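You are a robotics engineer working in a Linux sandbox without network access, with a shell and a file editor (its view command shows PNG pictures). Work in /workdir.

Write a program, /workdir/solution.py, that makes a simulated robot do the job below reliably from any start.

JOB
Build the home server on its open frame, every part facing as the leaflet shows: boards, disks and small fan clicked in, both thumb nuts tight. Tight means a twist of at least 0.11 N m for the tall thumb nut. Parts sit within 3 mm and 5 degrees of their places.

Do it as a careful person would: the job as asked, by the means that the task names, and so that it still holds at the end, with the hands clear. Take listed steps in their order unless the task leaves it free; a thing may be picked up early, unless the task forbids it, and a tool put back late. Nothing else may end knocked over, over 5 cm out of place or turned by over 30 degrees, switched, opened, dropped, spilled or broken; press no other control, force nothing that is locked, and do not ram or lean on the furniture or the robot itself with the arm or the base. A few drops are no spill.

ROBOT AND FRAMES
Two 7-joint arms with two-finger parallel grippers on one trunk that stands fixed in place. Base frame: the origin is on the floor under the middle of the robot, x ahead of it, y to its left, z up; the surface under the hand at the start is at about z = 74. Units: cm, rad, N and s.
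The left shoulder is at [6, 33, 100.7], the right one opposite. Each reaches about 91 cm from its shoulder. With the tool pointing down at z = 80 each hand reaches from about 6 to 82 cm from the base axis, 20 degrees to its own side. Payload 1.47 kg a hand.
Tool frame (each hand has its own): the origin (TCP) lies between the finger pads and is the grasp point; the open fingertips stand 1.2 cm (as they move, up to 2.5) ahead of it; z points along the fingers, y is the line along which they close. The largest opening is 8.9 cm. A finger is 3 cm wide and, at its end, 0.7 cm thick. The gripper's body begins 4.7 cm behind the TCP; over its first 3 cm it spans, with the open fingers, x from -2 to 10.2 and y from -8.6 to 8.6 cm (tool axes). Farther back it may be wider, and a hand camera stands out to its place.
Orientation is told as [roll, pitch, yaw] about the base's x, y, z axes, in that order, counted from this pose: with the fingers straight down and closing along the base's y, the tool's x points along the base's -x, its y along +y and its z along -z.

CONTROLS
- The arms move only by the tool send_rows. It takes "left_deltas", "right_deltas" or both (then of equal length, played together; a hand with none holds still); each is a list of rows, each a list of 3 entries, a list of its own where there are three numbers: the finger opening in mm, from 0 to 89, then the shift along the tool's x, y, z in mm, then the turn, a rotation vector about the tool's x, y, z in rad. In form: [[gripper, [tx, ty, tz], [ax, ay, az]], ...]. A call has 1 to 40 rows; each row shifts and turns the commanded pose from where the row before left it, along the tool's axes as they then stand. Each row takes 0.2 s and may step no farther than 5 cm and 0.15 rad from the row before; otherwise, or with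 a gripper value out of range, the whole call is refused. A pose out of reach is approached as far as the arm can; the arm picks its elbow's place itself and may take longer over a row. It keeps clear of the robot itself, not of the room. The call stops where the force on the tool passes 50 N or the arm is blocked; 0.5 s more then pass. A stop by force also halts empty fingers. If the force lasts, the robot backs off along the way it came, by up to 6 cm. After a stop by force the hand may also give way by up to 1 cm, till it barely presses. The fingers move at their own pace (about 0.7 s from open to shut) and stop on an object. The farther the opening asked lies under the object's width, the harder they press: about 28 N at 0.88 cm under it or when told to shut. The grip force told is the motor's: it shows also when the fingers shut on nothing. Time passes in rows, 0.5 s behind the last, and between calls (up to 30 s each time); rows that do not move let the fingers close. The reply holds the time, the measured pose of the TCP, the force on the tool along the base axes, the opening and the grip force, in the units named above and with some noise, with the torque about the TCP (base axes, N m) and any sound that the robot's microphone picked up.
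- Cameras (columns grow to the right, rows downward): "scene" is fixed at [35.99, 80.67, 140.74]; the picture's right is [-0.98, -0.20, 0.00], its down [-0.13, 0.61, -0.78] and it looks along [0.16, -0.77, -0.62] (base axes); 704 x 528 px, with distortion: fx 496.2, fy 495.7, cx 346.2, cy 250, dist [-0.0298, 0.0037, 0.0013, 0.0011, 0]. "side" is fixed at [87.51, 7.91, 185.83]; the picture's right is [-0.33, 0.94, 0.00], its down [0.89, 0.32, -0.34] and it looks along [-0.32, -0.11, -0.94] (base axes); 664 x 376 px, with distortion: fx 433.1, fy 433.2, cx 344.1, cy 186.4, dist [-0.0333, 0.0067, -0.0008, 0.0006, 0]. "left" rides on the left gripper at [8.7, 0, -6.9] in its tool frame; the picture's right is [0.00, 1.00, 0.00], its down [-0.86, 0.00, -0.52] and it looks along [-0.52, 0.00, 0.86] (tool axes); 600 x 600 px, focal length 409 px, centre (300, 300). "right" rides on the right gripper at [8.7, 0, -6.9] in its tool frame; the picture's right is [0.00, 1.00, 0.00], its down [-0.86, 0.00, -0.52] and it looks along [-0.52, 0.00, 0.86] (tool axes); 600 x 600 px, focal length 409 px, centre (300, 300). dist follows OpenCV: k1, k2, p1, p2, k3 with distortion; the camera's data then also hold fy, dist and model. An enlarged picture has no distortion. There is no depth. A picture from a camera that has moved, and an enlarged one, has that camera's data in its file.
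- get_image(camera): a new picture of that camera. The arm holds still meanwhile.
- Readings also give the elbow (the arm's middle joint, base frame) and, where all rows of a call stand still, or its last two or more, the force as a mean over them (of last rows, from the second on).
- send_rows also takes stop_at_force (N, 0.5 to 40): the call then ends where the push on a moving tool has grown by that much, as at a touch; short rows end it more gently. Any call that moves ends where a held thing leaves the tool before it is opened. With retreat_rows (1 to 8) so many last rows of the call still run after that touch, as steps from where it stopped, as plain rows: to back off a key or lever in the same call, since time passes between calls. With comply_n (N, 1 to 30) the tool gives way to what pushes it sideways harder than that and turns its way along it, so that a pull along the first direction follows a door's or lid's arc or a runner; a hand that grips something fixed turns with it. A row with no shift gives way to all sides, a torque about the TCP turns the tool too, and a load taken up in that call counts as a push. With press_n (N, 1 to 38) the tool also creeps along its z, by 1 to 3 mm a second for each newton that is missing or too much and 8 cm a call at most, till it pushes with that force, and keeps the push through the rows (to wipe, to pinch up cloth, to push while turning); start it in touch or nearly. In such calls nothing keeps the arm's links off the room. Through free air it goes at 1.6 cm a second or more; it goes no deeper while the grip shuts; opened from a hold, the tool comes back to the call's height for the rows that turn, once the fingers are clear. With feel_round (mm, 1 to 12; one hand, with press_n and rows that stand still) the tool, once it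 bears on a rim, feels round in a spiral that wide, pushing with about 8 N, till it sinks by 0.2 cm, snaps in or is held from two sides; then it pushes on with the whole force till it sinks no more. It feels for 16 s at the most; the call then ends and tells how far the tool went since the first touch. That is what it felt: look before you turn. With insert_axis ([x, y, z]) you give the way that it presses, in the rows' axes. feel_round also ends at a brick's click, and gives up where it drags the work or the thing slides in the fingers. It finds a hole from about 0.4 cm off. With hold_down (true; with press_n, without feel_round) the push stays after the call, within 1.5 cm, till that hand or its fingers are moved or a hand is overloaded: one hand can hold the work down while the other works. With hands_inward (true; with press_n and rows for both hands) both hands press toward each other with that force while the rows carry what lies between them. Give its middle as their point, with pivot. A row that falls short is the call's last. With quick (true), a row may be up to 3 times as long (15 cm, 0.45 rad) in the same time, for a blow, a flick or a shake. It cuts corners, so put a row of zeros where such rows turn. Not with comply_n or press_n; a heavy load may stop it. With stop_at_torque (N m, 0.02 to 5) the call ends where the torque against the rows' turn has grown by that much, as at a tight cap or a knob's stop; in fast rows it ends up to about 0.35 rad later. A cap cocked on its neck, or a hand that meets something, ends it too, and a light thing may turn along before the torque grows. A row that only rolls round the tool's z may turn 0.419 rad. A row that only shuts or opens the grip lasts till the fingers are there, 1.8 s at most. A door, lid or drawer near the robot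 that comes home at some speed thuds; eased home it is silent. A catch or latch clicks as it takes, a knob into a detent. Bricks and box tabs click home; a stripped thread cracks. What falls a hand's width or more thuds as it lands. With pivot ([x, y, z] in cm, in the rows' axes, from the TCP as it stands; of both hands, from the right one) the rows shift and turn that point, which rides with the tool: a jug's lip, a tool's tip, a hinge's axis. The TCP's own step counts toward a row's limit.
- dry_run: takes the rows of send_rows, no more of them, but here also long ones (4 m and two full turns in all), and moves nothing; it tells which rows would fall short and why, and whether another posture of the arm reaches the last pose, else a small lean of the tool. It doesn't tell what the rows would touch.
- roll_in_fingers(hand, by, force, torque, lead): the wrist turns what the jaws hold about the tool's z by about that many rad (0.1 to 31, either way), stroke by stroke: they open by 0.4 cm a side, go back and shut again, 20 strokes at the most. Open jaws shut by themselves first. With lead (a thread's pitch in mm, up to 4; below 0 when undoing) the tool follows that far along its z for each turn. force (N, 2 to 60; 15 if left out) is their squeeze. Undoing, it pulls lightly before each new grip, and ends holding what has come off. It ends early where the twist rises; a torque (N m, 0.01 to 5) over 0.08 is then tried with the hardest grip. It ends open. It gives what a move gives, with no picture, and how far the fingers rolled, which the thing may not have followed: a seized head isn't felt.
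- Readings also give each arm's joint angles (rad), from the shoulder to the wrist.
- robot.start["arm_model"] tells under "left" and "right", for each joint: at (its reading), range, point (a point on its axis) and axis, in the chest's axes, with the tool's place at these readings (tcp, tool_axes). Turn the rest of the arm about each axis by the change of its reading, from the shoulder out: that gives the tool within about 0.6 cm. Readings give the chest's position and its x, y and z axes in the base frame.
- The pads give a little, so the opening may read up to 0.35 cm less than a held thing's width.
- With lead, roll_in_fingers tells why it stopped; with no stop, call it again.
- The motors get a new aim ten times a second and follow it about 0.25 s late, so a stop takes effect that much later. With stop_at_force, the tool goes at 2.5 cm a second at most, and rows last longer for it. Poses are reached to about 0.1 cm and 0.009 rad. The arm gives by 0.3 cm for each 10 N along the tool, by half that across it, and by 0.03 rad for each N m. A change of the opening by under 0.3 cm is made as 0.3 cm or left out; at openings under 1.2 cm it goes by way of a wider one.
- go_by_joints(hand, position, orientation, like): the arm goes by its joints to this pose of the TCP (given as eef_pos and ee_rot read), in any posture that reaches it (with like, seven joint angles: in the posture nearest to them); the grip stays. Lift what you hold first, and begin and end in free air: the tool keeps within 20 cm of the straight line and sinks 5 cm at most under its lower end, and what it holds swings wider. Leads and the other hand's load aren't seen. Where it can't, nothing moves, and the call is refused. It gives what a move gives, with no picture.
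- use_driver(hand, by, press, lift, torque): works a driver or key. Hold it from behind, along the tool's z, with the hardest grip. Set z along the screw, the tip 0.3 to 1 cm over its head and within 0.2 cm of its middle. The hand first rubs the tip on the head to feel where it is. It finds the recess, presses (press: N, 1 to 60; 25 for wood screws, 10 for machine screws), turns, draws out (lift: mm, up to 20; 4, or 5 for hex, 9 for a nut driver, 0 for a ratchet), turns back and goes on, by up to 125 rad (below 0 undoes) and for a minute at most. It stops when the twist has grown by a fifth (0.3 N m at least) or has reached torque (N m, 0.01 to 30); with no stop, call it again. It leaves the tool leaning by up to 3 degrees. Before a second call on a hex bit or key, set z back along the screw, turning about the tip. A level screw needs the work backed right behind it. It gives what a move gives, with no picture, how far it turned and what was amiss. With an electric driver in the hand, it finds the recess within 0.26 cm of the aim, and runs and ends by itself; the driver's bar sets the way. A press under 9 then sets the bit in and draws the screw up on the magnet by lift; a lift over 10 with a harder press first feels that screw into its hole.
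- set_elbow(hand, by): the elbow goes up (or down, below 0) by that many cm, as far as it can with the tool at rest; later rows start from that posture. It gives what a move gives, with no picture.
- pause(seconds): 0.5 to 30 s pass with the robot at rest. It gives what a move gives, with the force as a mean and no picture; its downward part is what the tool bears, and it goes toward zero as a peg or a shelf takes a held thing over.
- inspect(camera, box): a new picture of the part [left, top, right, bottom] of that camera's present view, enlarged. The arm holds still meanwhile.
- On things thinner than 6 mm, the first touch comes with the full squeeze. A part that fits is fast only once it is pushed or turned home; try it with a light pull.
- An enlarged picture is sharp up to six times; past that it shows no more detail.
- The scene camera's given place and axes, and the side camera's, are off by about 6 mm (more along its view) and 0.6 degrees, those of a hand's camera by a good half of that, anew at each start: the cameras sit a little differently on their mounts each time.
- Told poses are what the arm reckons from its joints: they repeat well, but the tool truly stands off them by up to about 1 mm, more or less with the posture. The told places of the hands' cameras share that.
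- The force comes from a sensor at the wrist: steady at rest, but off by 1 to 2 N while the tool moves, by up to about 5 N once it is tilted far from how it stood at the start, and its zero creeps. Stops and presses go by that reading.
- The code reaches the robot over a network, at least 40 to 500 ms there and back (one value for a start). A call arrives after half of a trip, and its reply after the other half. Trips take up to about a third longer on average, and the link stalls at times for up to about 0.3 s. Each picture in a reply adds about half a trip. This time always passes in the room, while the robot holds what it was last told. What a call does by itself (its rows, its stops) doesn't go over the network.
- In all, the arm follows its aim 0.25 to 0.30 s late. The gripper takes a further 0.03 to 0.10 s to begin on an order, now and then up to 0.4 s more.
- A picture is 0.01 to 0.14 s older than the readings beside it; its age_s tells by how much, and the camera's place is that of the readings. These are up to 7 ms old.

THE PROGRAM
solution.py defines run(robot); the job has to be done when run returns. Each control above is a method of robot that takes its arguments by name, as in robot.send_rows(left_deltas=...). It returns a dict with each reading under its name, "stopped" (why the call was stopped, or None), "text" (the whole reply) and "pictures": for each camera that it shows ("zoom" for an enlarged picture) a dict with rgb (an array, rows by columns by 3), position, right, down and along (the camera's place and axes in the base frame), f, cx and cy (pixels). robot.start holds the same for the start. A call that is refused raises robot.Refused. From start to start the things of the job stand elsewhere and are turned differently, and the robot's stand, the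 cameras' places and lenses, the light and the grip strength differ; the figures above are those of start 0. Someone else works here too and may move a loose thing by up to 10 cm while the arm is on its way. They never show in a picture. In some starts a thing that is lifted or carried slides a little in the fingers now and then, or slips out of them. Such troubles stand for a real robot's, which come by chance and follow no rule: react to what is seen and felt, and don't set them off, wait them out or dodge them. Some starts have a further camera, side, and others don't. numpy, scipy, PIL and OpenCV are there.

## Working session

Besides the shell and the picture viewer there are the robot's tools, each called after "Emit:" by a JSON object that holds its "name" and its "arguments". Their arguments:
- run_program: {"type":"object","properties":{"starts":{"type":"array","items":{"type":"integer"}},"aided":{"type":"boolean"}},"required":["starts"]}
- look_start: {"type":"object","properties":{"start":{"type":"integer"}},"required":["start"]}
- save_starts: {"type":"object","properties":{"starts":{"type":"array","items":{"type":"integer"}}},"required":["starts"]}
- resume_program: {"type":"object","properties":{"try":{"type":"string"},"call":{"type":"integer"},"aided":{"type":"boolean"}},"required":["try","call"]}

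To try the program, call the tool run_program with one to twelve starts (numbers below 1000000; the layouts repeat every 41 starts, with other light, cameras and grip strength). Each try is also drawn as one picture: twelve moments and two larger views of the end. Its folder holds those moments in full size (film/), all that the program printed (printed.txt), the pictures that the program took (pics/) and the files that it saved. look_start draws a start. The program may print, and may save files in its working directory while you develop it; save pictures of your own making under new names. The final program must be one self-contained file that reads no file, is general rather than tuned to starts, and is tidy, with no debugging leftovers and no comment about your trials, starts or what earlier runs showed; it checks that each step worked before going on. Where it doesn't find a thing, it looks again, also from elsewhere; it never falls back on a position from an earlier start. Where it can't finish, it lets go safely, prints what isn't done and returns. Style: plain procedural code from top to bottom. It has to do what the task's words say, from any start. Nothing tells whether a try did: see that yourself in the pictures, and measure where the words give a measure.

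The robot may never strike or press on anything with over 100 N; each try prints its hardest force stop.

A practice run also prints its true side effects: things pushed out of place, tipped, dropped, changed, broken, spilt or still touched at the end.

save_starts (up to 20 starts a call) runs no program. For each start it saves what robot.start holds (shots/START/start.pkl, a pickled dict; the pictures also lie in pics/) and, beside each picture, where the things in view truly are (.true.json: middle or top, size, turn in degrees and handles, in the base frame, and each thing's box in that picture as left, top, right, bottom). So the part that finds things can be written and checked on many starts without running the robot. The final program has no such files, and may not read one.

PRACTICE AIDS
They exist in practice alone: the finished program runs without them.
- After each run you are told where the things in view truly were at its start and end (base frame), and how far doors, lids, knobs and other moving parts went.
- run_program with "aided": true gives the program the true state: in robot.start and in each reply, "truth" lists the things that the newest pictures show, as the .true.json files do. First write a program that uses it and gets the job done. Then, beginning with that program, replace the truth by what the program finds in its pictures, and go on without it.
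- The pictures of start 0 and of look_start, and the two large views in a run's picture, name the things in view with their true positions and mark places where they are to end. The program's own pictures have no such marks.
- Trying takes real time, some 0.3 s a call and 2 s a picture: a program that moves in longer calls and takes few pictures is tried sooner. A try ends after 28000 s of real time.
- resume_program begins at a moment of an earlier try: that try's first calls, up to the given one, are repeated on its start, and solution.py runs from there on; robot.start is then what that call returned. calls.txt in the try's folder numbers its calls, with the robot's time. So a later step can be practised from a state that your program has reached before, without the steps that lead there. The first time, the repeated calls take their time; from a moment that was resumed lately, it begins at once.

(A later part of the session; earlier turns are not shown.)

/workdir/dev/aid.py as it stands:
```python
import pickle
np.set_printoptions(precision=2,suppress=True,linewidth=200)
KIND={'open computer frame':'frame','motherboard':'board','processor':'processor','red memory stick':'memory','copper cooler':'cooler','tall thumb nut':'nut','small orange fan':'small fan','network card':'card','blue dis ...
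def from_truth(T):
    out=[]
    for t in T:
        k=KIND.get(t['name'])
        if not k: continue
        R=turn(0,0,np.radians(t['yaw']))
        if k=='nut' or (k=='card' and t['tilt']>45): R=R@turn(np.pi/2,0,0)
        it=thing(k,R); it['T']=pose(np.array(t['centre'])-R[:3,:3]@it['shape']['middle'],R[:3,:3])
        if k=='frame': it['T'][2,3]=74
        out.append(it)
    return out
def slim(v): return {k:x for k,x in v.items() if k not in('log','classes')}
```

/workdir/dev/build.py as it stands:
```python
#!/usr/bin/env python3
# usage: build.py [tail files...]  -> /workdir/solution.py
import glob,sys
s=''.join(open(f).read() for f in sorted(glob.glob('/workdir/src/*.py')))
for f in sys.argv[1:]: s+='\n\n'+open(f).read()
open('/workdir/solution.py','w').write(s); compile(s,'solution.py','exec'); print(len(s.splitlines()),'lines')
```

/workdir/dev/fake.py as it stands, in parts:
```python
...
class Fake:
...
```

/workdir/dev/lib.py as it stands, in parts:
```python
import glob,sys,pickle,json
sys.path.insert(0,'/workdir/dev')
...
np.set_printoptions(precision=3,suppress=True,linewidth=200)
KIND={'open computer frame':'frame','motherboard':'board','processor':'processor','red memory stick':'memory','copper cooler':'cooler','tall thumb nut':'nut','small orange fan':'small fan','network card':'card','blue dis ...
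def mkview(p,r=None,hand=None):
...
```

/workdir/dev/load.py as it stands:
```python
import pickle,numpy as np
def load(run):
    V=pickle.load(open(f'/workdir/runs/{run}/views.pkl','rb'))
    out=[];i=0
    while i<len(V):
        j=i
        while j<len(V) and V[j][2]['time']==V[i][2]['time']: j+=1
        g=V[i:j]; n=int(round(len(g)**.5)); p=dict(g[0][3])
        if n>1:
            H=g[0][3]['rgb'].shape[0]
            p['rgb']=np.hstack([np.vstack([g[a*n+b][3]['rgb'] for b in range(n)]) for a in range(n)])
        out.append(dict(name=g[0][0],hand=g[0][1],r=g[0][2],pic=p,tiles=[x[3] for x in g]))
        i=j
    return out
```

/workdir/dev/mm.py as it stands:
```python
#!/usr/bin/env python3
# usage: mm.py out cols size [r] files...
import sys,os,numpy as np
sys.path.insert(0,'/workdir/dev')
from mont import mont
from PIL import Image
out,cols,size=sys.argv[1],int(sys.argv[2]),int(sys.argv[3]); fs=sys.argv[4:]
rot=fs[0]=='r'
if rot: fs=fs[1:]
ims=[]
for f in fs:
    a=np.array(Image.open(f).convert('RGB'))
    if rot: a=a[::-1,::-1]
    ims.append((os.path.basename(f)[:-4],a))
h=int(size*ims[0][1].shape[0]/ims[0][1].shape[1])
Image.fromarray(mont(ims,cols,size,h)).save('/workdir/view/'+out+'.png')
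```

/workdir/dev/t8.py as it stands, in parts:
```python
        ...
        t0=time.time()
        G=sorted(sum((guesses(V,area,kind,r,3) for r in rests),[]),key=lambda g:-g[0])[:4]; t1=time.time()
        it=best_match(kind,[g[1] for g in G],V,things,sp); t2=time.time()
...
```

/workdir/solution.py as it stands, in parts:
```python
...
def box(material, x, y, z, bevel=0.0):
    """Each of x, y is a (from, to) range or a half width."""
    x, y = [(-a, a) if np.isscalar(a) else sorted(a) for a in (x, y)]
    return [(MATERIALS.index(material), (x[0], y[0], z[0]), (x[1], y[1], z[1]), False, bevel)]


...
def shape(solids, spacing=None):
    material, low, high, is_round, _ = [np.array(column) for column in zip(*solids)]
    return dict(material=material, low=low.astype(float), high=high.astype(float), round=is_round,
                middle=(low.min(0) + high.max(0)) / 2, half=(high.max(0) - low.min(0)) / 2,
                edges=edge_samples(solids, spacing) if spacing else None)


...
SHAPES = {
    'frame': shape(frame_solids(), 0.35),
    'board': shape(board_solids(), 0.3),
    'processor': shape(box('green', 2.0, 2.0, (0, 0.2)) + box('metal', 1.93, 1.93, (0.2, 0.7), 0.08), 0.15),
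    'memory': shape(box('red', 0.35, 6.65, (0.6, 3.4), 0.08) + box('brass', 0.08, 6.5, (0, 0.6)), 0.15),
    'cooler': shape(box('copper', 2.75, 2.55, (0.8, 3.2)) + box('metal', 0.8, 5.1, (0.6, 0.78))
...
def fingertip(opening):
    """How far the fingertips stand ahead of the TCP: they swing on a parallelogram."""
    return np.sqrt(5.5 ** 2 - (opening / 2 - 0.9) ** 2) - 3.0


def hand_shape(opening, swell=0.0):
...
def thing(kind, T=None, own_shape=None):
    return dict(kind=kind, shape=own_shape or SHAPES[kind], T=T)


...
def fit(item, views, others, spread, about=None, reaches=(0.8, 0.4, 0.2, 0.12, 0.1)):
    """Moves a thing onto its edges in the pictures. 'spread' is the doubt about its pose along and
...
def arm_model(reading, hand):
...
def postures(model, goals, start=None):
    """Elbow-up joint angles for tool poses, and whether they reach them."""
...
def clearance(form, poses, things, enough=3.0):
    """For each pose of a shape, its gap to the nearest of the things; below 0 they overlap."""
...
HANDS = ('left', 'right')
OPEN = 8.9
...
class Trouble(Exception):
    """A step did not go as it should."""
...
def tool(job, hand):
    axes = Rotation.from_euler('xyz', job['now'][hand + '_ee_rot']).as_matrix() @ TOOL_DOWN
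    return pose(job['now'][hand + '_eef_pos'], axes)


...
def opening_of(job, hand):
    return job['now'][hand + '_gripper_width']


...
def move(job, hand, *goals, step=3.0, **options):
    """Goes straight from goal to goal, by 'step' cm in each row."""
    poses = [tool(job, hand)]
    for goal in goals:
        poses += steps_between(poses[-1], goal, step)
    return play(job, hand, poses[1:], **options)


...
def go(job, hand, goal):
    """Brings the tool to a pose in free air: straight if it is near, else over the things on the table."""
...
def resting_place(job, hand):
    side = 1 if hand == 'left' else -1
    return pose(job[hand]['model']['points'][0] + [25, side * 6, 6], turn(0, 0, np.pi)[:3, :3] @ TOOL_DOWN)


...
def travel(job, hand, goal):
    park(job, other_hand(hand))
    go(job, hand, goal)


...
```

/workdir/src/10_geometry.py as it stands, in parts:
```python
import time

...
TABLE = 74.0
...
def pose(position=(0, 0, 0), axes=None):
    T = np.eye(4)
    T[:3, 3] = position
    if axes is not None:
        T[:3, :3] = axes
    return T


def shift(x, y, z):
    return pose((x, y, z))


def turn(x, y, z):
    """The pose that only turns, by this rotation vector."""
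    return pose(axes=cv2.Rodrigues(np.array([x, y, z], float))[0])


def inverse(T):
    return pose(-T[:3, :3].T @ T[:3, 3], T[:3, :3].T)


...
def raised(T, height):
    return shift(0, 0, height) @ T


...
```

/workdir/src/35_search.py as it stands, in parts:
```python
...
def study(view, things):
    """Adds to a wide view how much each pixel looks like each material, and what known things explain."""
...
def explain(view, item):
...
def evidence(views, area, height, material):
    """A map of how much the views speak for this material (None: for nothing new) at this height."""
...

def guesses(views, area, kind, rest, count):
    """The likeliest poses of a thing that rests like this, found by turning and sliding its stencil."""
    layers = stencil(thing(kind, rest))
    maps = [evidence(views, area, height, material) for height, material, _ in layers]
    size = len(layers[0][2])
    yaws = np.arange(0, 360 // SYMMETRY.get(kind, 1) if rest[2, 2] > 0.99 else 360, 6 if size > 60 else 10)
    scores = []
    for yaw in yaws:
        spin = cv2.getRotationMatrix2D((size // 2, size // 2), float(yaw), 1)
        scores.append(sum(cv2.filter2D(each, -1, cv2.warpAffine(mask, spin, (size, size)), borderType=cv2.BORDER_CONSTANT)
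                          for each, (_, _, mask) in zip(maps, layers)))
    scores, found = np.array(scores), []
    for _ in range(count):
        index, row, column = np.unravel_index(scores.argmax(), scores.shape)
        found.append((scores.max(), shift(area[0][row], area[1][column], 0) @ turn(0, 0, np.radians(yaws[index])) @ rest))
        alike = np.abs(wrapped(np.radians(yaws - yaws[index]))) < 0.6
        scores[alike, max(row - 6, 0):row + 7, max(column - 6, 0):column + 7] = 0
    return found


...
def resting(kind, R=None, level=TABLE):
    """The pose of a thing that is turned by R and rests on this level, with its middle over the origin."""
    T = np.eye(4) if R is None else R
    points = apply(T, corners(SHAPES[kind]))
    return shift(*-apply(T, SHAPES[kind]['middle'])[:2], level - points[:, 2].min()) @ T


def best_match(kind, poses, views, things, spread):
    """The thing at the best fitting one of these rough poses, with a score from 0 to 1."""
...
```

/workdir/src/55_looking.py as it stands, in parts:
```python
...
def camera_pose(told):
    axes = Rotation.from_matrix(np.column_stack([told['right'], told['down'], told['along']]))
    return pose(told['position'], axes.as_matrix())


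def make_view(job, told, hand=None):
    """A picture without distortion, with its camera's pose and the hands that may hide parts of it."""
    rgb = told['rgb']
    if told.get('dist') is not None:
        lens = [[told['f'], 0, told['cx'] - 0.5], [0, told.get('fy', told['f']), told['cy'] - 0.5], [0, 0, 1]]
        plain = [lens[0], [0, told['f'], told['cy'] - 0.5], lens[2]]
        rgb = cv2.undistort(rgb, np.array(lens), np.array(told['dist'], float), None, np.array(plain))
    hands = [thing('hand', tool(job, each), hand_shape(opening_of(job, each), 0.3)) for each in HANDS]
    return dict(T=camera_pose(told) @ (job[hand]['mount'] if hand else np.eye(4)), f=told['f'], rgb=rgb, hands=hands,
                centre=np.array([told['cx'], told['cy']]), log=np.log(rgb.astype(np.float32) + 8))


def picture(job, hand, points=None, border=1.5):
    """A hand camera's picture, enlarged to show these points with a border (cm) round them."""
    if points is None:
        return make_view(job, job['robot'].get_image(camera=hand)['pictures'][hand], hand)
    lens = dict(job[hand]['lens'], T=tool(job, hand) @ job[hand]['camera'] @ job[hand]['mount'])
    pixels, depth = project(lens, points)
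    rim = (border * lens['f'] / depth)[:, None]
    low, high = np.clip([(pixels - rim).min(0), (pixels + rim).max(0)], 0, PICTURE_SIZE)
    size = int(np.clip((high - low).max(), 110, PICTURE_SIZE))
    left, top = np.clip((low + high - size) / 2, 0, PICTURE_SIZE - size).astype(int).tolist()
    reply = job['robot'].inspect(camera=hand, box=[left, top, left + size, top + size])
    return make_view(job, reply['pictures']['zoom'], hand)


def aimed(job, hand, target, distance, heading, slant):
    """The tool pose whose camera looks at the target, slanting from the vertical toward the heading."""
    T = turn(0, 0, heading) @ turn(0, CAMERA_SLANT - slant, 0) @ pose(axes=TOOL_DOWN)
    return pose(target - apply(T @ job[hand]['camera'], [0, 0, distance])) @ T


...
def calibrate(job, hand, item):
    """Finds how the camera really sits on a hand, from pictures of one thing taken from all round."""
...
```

View /workdir/view/a.png

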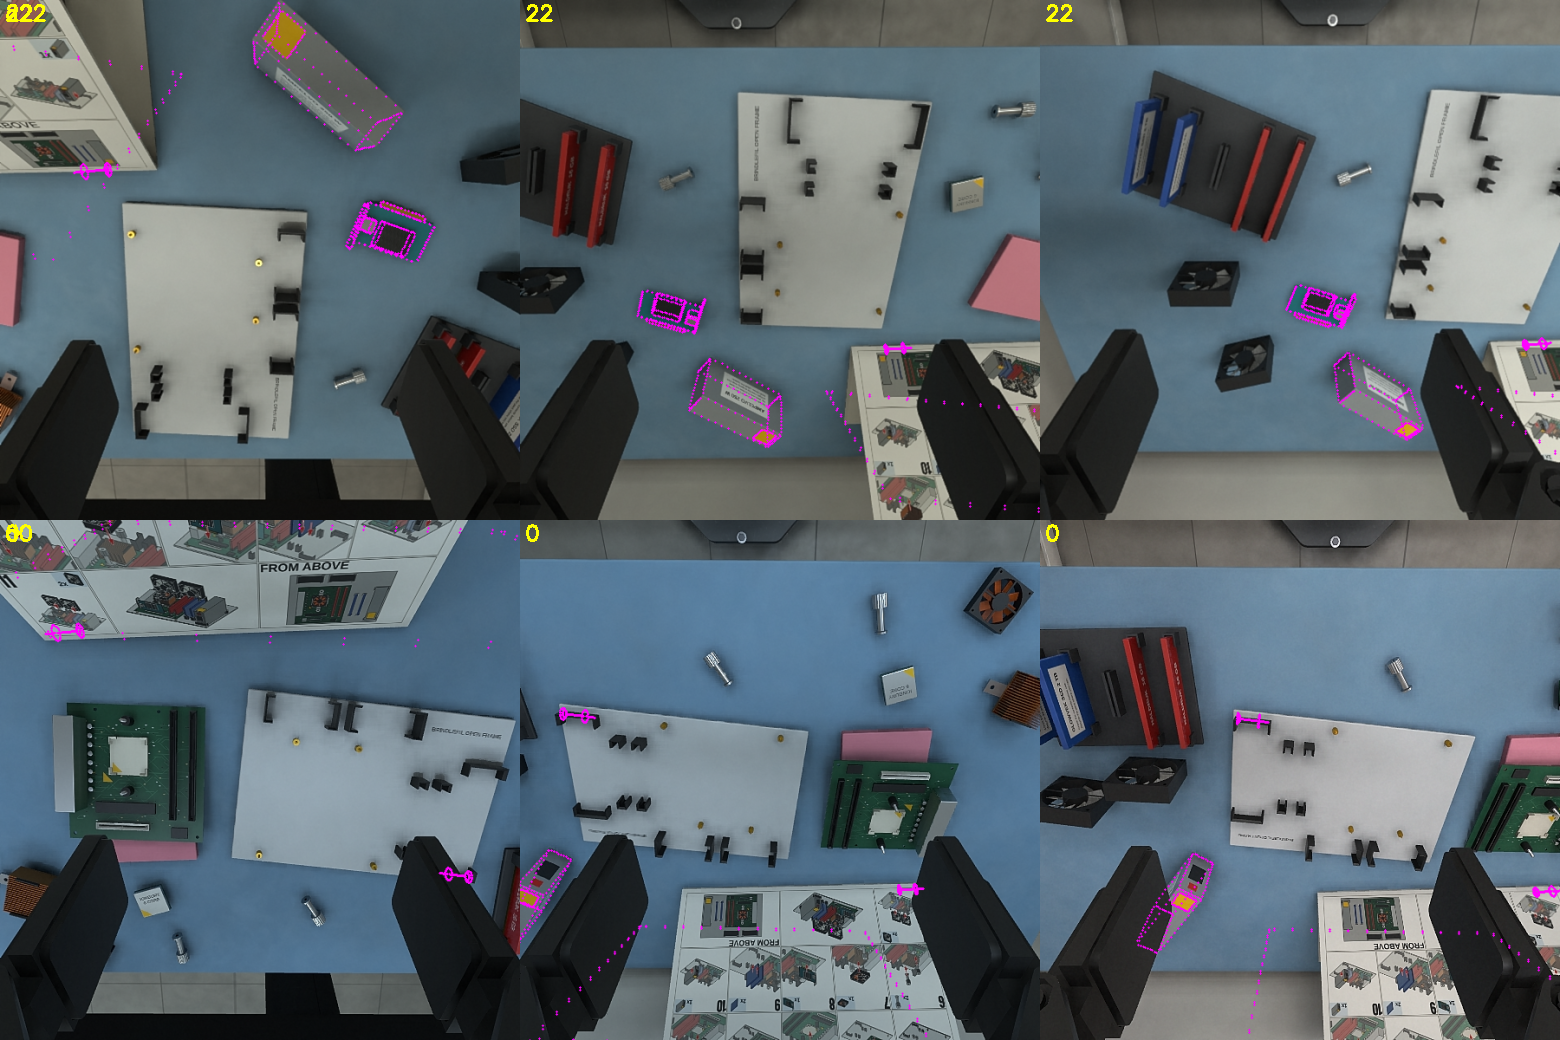

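```bash
cd /workdir && sed -i "s/,'pink foam pad':'pad'//" dev/lib.py dev/aid.py && python3 - <<'E'
p='src/35_search.py'; s=open(p).read()
s=s.replace("def guesses(views, area, kind, rest, count):","def guesses(views, area, kind, rest, count, yaws=None):")
s=s.replace("    yaws = np.arange(0, 360 //","    if yaws is None:\n        yaws = np.arange(0, 360 //")
open(p,'w').write(s)
p='dev/t8.py'; s=open(p).read()
s=s.replace("guesses(V,area,kind,r,3)","(guesses(V,area,kind,r,3) if kind!='leaflet foot' else guesses(V,(area[0][90:],area[1][60:-60]),kind,r,3,np.arange(-126,-50,4)))")
open(p,'w').write(s)
E
cd dev && export OMP_NUM_THREADS=1; (python3 t8.py 13 0 8 > /tmp/o1 & python3 t8.py 10 22 24 > /tmp/o2; wait; cat /tmp/o1 /tmp/o2);  python3 mm.py a 2 800 ../view/d{0,8,10,13,22,24}.png
```

```text
13 table 40.8 [-64.4  64.9] 2.6105704307556152
frame 0.77 0.87  | board 0.69 0.81  | leaflet 0.68 0.96 at [86.599 18.896 74.017] | holder 0.63 0.67  | memory 0.71 0.71  | memory 0.68 0.70  | disk 0.72 0.57  | disk 0.60 0.48  | power s 0.77 0.73  | large f 0.74 0.80  | large f 0.72 0.77  | cooler 0.57 0.58  | small f 0.61 0.66  | card 0.48 0.42 0.3cm 5 | process 0.77 0.79  | nut 0.74 0.75  | nut 0.66 0.67  | 35
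0 table 31.2 [-69.5  59.5] 1.9900009632110596
frame 0.79 0.86  | board 0.68 0.80 0.2cm 9 | leaflet 0.78 0.91 at [79.079 13.862 73.783] | holder 0.66 0.70  | memory 0.73 0.70  | memory 0.73 0.69  | disk 0.74 0.60  | disk 0.67 0.46  | power s 0.73 0.84  | large f 0.78 0.79  | large f 0.72 0.74  | cooler 0.59 0.69  | small f 0.61 0.69  | card 0.70 0.80  | process 0.76 0.76  | nut 0.70 0.71  | nut 0.70 0.64  | 31
8 table 31.2 [-49.7  79.3] 2.1113171577453613
frame 0.80 0.87  | board 0.68 0.83  | leaflet 0.79 1.00 at [76.174 27.67  73.808] | holder 0.62 0.60 at [ 43.315 -20.404  73.973] | memory 0.75 0.59  | memory 0.75 0.55  | disk 0.71 0.63  | disk 0.68 0.60  | power s 0.78 0.77  | large f 0.80 0.86  | large f 0.75 0.76  | cooler 0.58 0.70  | small f 0.66 0.74  | card 0.62 0.59 0.3cm 7 | process 0.74 0.78  | nut 0.74 0.72  | nut 0.73 0.71  | 30
10 table 40.8 [-59.6  69.4] 2.154461622238159
frame 0.79 0.91  | board 0.68 0.78  | leaflet 0.69 0.99 at [87.112 22.261 73.717] | holder 0.66 0.70 at [ 51.639 -24.746  73.822] | memory 0.73 0.75  | memory 0.73 0.68  | disk 0.67 0.66  | disk 0.65 0.62  | power s 0.57 0.28 7.9cm 88 | large f 0.76 0.84  | large f 0.76 0.83  | cooler 0.65 0.76  | small f 0.62 0.69  | card 0.76 0.85  | process 0.77 0.78  | nut 0.79 0.76  | nut 0.74 0.71  | 31
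22 table 31.2 [-49.7  79.3] 2.0061655044555664
frame 0.74 0.90  | board 0.64 0.78 0.3cm 6 | leaflet 0.77 0.99 at [72.62  43.052 73.788] | holder 0.66 0.71  | memory 0.73 0.80  | memory 0.73 0.72  | disk 0.71 0.65  | disk 0.67 0.62  | power s 0.82 0.83  | large f 0.78 0.83  | large f 0.76 0.78  | cooler 0.62 0.73  | small f 0.51 0.49  | card 0.70 0.77  | process 0.76 0.81  | nut 0.75 0.72  | nut 0.75 0.68  | 32
24 table 26.4 [-69.5  59.5] 2.694443941116333
frame 0.79 0.88  | board 0.75 0.79  | leaflet 0.77 0.97 at [71.523 25.369 73.786] | holder 0.62 0.71 at [ 39.5   -40.609  73.911] | memory 0.71 0.68  | memory 0.67 0.58  | disk 0.68 0.55  | disk 0.60 0.61  | power s 0.80 0.85  | large f 0.74 0.78  | large f 0.73 0.77  | cooler 0.62 0.67  | small f 0.59 0.72  | card 0.56 0.74  | process 0.72 0.75  | nut 0.73 0.70  | nut 0.71 0.68  | 30
```

```bash
cd /workdir
cat > src/60_grips.py <<'E'


# ---------------------------------------------------------------- choosing how to hold a part

# For each part, the boxes that may be gripped: x, y and z range, the axes along which the fingers
# may close, how deep they reach, the most they may lean (degrees), and a cost.
GRIP_PLACES = {
    'board': [((-8.5, -6.1), (-4.45, 6.75), (0.16, 3.35), 'x', 2.2, 30, 0)],
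    'processor': [((-1.95, 1.95), (-1.95, 1.95), (0, 0.7), 'xy', 0.47, 0, 0)],
    'memory': [((-0.35, 0.35), (-6.65, 6.65), (0.6, 3.4), 'x', 1.4, 45, 0),
               ((-0.35, 0.35), (-6.65, 6.65), (0, 3.4), 'z', 0.6, 15, 1)],
    'cooler': [((-2.78, 2.78), (-2.55, 2.55), (0.8, 3.55), 'x', 1.9, 45, 0),
               ((-2.78, 2.78), (-2.55, 2.55), (0.8, 3.2), 'y', 1.4, 45, 0.5),
               ((-2.78, 2.78), (-2.55, 2.55), (0, 3.3), 'z', 2.0, 45, 2)],
    'nut': [((-0.82, 0.82), (-0.82, 0.82), (2.8, 4.2), 'x', 1.5, 45, 0)],
    'small fan': [((-2.5, 2.5), (-2.5, 2.5), (0, 1.4), 'xy', 0.9, 30, 0)],
    'card': [((-1.8, 2.4), (-0.62, 0.62), (2.2, 5.6), 'y', 2.0, 45, 0),
             ((-4.0, 4.0), (-0.62, 0.62), (0, 5.6), 'z', 1.1, 60, 0)],
    'disk': [((-0.35, 0.35), (-5.0, 5.0), (0, 7.0), 'x', 2.2, 45, 0),
             ((-0.35, 0.35), (-5.0, 5.0), (0, 7.0), 'z', 0.6, 15, 1)],
    'power supply': [((-2.0, 2.0), (-7.5, 7.5), (0, 8.15), 'x', 3.4, 60, 0),
                     ((-2.0, 2.0), (-7.5, 7.5), (0, 8.15), 'z', 3.0, 45, 1)],
    'large fan': [((-4.0, 4.0), (-1.25, 1.25), (0, 8.0), 'y', 2.6, 45, 0),
                  ((-4.0, 4.0), (-1.25, 1.25), (0, 8.0), 'xz', 2.6, 45, 0.2)],
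}
FINGER_HALF = 1.6
HEAVY = ('board', 'power supply')


def loose(width):
    """The opening with which the fingers come and go."""
    return min(width + 0.9, OPEN)


def tool_at_tip(tip, closing, down, lean, opening):
    """The tool pose whose fingers lean about their closing axis and reach down as far as 'tip'."""
    side = np.cross(closing, down)
    along = np.cos(lean) * down + np.sin(lean) * side
    aside = np.clip(lean / 0.78, -1, 1) * np.cos(lean) * side - abs(np.sin(lean)) * down
    return pose(tip + FINGER_HALF * aside - fingertip(opening) * along,
                np.column_stack([np.cross(closing, along), closing, along]))


def grips_on(kind):
    """All ways to hold a part: tool pose in the part's axes, width, way down and cost."""
    found = []
    for *ranges, axes, depth, most, cost in GRIP_PLACES[kind]:
        middle, size = np.mean(ranges, 1), np.ptp(ranges, axis=1)
        for closing, down, flip, sign, deep in itertools.product(axes, range(3), (1, -1), (1, -1), (1, 0.66)):
            closing = 'xyz'.index(closing)
            if down == closing or (deep < 1 and depth * deep < 0.85):
                continue
            free, way = 3 - closing - down, sign * np.eye(3)[down]
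            count = int(max(size[free] / 2 - 0.8, 0) // 1.2)
            for offset, lean in itertools.product(range(-count, count + 1), range(-most, most + 1, 15)):
                tip = middle + way * (min(depth, size[down] - 0.15) * deep - size[down] / 2) + 1.2 * offset * np.eye(3)[free]
                lever = (tip - SHAPES[kind]['middle'])[free] / (1.7 if kind in HEAVY else 4.0)
                found.append(dict(T=tool_at_tip(tip, flip * np.eye(3)[closing], way, np.radians(lean), size[closing]),
                                  width=size[closing], down=way, cost=cost + (lean / 36) ** 2 + lever ** 2 + 1 - deep))
    itself = [thing(kind, np.eye(4))]
    for width in {grip['width'] for grip in found}:
        same = [grip for grip in found if grip['width'] == width]
        for opening in (width + 0.25, loose(width)):
            for grip, gap in zip(same, clearance(hand_shape(opening), [grip['T'] for grip in same], itself)):
                grip['cost'] += 0 if gap > 0.03 else np.inf
    return [grip for grip in found if np.isfinite(grip['cost'])]


def hover_over(T):
    return raised(T, 3.0) @ shift(0, 0, -4.0)


def pose_costs(job, hand, poses, widths, things):
    """What it costs a hand to come down to each pose and leave it again; infinite where it cannot."""
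    poses, widths = np.asarray(poses).reshape(-1, 4, 4), np.asarray(widths)
    costs = np.where(poses[:, 2, 2] < -0.45, 0.0, np.inf)
    for path in (poses, raised(poses, 8.0), hover_over(poses)):
        alive = np.flatnonzero(np.isfinite(costs))
        if len(alive):
            joints, reached = postures(job[hand]['model'], path[alive])
            strain = np.maximum(1.1 - joints[:, 3], 0) ** 2 * 3 + np.maximum(np.abs(joints[:, 6]) - 2.7, 0)
            costs[alive] += np.where(reached & (joints[:, 3] > 0.62), strain, np.inf)
    for width in set(widths):
        for path, opening, heed in [(poses, width, 0.5), (poses, loose(width), 1), (raised(poses, 1.5), loose(width), 0.5),
                                    (raised(poses, 3.0), loose(width), 0.5), (hover_over(poses), loose(width), 0.5)]:
            alive, form = np.flatnonzero(np.isfinite(costs) & (widths == width)), hand_shape(opening)
            gaps = clearance(form, path[alive], things + job['bounds'][1:], 0.8)
            clear = (gaps > 0.02) & (clearance(form, path[alive], job['bounds'][:1], 0.8) > 0.06)
            costs[alive] += np.where(clear, heed * 3 * (0.8 - gaps) ** 2, np.inf)
    return costs


def holds(job, hand, item, T, grips=None):
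    """The ways in which a hand can take or leave a part at the pose T, as (cost, grip), best first."""
    if grips is None:
        grips = job['grips'][item['kind']]
        grips = [grip for grip in grips if (T[:3, :3] @ grip['down'])[2] < -0.9]
    others = [each for each in job['things'] if each is not item]
    costs = pose_costs(job, hand, [T @ grip['T'] for grip in grips], [grip['width'] for grip in grips], others)
    return sorted([(cost + grip['cost'], grip) for cost, grip in zip(costs, grips) if np.isfinite(cost)],
                  key=lambda each: each[0])


def variants(kind):
    """The turns about its upright axis that leave a part as it was."""
    count = SYMMETRY.get(kind, 1)
    return [turn(0, 0, 2 * np.pi * k / count) for k in range(count)]
E
sed -i 's/^import time$/import itertools/' src/10_geometry.py && sed -i 's/^import glob,sys,pickle,json/import glob,sys,pickle,json,time/' dev/lib.py
cat > src/80_survey.py <<'E'


# ---------------------------------------------------------------- taking stock

# Each hand's views of its half of the table: target (x, y), heading, slant (degrees) and distance.
SURVEY = [((64, 10), 180, 10, 48), ((80, 36), 170, 2, 47), ((58, 50), 130, 22, 48), ((56, 50), 40, 32, 54),
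          ((58, 10), 0, 28, 52)]
ON_FACE, ON_BACK, UPRIGHT = turn(np.pi / 2, 0, 0), turn(-np.pi / 2, 0, 0), np.eye(4)
ALL_SIDES = [UPRIGHT, ON_FACE, ON_BACK, turn(0, np.pi / 2, 0), turn(0, -np.pi / 2, 0), turn(np.pi, 0, 0)]
LEVEL, UNEVEN = [1, 1, 0.04, 0.004, 0.004, 0.15], [1.5, 1.5, 0.5, 0.1, 0.1, 0.15]
FOUND = 0.42

# The things in the order in which they are searched for, and how each may rest: turn and height of its foot.
STOCK = [('board', [(UPRIGHT, 0.7)]), ('holder', [(UPRIGHT, 0)]), ('memory', [(UPRIGHT, 0.6)]), ('memory', [(UPRIGHT, 0.6)]),
         ('disk', [(UPRIGHT, 0.6)]), ('disk', [(UPRIGHT, 0.6)]), ('power supply', [(UPRIGHT, 0)]),
         ('large fan', [(UPRIGHT, 0)]), ('large fan', [(UPRIGHT, 0)]), ('cooler', [(UPRIGHT, 0)]),
         ('small fan', [(UPRIGHT, 0)]), ('card', [(ON_FACE, -0.2), (ON_BACK, -0.2), (UPRIGHT, 0.6)]),
         ('processor', [(UPRIGHT, 1.0)]), ('nut', [(ON_FACE, 0), (UPRIGHT, 0)]), ('nut', [(ON_FACE, 0), (UPRIGHT, 0)])]


def set_bounds(job, front, right, left):
    """The table, and the walls that may stand close to its ends."""
    job['table'] = (front, right, left)
    solids = [box('unknown', (front, 200), (right, left), (0, TABLE)),
              box('unknown', (-50, 200), (right - 50, right - 9), (0, 250)),
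              box('unknown', (-50, 200), (left + 9, left + 50), (0, 250))]
    job['bounds'] = [thing('room', np.eye(4), shape(each)) for each in solids]


def begin(robot):
    job = dict(robot=robot, now=dict(robot.start), things=[], clicks=0, grips={kind: grips_on(kind) for kind in GRIP_PLACES})
    for hand in HANDS:
        told = robot.start['pictures'][hand]
        job[hand] = dict(model=arm_model(robot.start, hand), held=None, asked=OPEN, mount=np.eye(4),
                         camera=inverse(tool(job, hand)) @ camera_pose(told),
                         lens=dict(f=told['f'], centre=np.array([told['cx'], told['cy']])))
    set_bounds(job, 25, -55, 65)
    return job


def survey_views(job):
    """Pictures of the whole table from high up."""
    views = []
    for hand, side in zip(HANDS, (1, -1)):
        for (x, y), heading, slant, distance in SURVEY:
            travel(job, hand, aimed(job, hand, np.array([x, side * y, TABLE]), distance,
                                    side * np.radians(heading), np.radians(slant)))
            views.append(picture(job, hand))
    return views


def table_area(job):
    front, right, left = job['table']
    return np.arange(front - 6, front + 66, CELL), np.arange(right - 3, left + 3, CELL)


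def search(kind, rests, views, area, things):
    """The best match for a thing in the views, resting in one of these ways."""
    rough = sum((guesses(views, area, kind, resting(kind, R, TABLE + foot), 3) for R, foot in rests), [])
    rough = [T for _, T in sorted(rough, key=lambda guess: -guess[0])[:3 + len(rests)]]
    return best_match(kind, rough, views, things, UNEVEN if kind in ('board', 'card') or len(rests) > 3 else LEVEL)


def find_table(job, views):
    area = np.arange(10, 115, CELL), np.arange(-90, 100, CELL)
    bare = evidence(views, area, TABLE, 0) > 0.4
    rows, columns = np.flatnonzero(bare.sum(1) > 60), np.flatnonzero(bare.sum(0) > 40)
    set_bounds(job, area[0][rows[0]], *area[1][columns[[0, -1]]])
    job['bare'] = evidence(views, table_area(job), TABLE, 0) > 0.3


def find_leaflet(job, views):
    """The leaflet's stand is in the arms' way, so it joins the bounds."""
    rows, columns = table_area(job)
    rough = guesses(views, (rows[90:], columns[60:-60]), 'leaflet foot', resting('leaflet foot', turn(-0.53, 0, 0), TABLE + 0.5),
                    3, np.arange(-126, -50, 4))
    spread = [2, 2, 0.4, 0.02, 0.02, 0.15]
    leaflet = thing('leaflet', best_match('leaflet foot', [T for _, T in rough], views, job['things'], spread)['T'])
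    if fit(leaflet, views, job['things'], spread, reaches=(2.0, 1.2, 0.7)) > 0.5:
        job['bounds'].append(leaflet)
        add_thing(job, leaflet, views)


def add_thing(job, item, views):
    job['things'].append(item)
    for view in views:
        explain(view, item)


def take_stock(job):
    """Finds the table, the frame and all parts, and calibrates the hand cameras on the frame."""
    for hand in HANDS:
        move(job, hand, pose(resting_place(job, hand)[:3, 3] + [8, 0, 0], tool(job, hand)[:3, :3]), step=4.5)
    views = survey_views(job)
    for view in views:
        study(view, [])
    find_table(job, views)
    frame = job['frame'] = search('frame', [(UPRIGHT, 0)], views, table_area(job), [])
    if frame['score'] < FOUND:
        raise Trouble('the frame is not to be seen')
    add_thing(job, frame, views)
    find_leaflet(job, views)
    for hand in HANDS[::-1]:
        calibrate(job, hand, frame)
    for view in views:
        view['T'] = view['T'] @ job[view['hand']]['mount']
        study(view, job['things'])
    job['server'], job['parts'] = [frame], []
    for kind, rests in STOCK:
        item = search(kind, rests, views, table_area(job), job['things'])
        job['parts'].append(item)
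        if item['score'] > FOUND:
            add_thing(job, item, views)
    return views
E
python3 - <<'E'
p='/workdir/src/55_looking.py'; s=open(p).read()
a=s.index("def make_view("); b=s.index("def picture(")
s=s[:a]+'''def make_view(job, told, hand):
    """A picture with its camera's pose, and the hands that may hide parts of it."""
    hands = [thing('hand', tool(job, each), hand_shape(opening_of(job, each), 0.3)) for each in HANDS]
    return dict(T=camera_pose(told) @ job[hand]['mount'], f=told['f'], centre=np.array([told['cx'], told['cy']]),
                hand=hand, hands=hands, rgb=told['rgb'], log=np.log(told['rgb'].astype(np.float32) + 8))


'''+s[b:]
open(p,'w').write(s)
E
cat > dev/t9.py <<'E'
from fake import *
t0=time.time(); job=begin(Fake(1)); print(time.time()-t0,{k:len(v) for k,v in job['grips'].items()})
E
cd dev; python3 t9.py
```

```text
0.587848424911499 {'board': 180, 'processor': 16, 'memory': 672, 'cooler': 508, 'nut': 112, 'small fan': 160, 'card': 384, 'disk': 768, 'power supply': 1772, 'large fan': 1232}
```

```bash
cd /workdir && ls -la . src dev && wc -l src/*.py
```

```text
.:
total 80
drwxr-xr-x  9 agent agent  4096 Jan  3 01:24 .
drwxr-xr-x 22 root  root   4096 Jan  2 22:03 ..
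drwxr-xr-x  2 agent agent  4096 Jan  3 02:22 dev
drwxr-xr-x  2 agent agent  4096 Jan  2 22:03 pics
drwxr-xr-x 20 agent agent  4096 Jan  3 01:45 runs
drwxr-xr-x 32 agent agent  4096 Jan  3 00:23 shots
-rw-r--r--  1 agent agent 37964 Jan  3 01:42 solution.py
drwxr-xr-x  2 agent agent  4096 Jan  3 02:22 src
drwxr-xr-x  3 agent agent  4096 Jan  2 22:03 start0
drwxr-xr-x  2 agent agent  4096 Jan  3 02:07 view

dev:
total 96
drwxr-xr-x 2 agent agent 4096 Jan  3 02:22 .
drwxr-xr-x 9 agent agent 4096 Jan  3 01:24 ..
-rw-r--r-- 1 agent agent  868 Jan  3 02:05 aid.py
-rw-r--r-- 1 agent agent 1537 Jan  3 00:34 base.py
-rw-r--r-- 1 agent agent  331 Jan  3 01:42 build.py
-rw-r--r-- 1 agent agent 1769 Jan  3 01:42 fake.py
-rw-r--r-- 1 agent agent 2629 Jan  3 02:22 lib.py
-rw-r--r-- 1 agent agent  552 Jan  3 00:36 load.py
-rwxr-xr-x 1 agent agent  539 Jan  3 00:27 mm.py
-rw-r--r-- 1 agent agent  835 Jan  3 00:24 mont.py
-rw-r--r-- 1 agent agent 3132 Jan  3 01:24 refine.py
-rw-r--r-- 1 agent agent  498 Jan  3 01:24 t1.py
-rw-r--r-- 1 agent agent  844 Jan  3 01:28 t2.py
-rw-r--r-- 1 agent agent 1604 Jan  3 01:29 t3.py
-rw-r--r-- 1 agent agent  709 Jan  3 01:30 t4.py
-rw-r--r-- 1 agent agent 1029 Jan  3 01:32 t5.py
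-rw-r--r-- 1 agent agent  661 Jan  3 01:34 t6.py
-rw-r--r-- 1 agent agent 1274 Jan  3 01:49 t7.py
-rw-r--r-- 1 agent agent 3058 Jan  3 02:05 t8.py
-rw-r--r-- 1 agent agent  120 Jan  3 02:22 t9.py
-rw-r--r-- 1 agent agent 1028 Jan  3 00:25 tab.py
-rw-r--r-- 1 agent agent 5853 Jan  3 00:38 tri.py
-rw-r--r-- 1 agent agent  548 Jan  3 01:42 x1.py

src:
total 84
drwxr-xr-x 2 agent agent 4096 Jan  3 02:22 .
drwxr-xr-x 9 agent agent 4096 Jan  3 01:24 ..
-rw-r--r-- 1 agent agent 1438 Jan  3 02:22 10_geometry.py
-rw-r--r-- 1 agent agent 9745 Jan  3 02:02 20_models.py
-rw-r--r-- 1 agent agent 8980 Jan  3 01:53 30_fit.py
-rw-r--r-- 1 agent agent 7341 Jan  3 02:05 35_search.py
-rw-r--r-- 1 agent agent 3194 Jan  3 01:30 40_kinematics.py
-rw-r--r-- 1 agent agent 1756 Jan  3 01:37 45_clearance.py
-rw-r--r-- 1 agent agent 6334 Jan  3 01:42 50_motion.py
-rw-r--r-- 1 agent agent 4249 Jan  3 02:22 55_looking.py
-rw-r--r-- 1 agent agent 6094 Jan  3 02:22 60_grips.py
-rw-r--r-- 1 agent agent 5435 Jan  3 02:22 80_survey.py
   64 src/10_geometry.py
  182 src/20_models.py
  154 src/30_fit.py
  135 src/35_search.py
   61 src/40_kinematics.py
   33 src/45_clearance.py
  156 src/50_motion.py
   82 src/55_looking.py
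  107 src/60_grips.py
  114 src/80_survey.py
 1088 total
```

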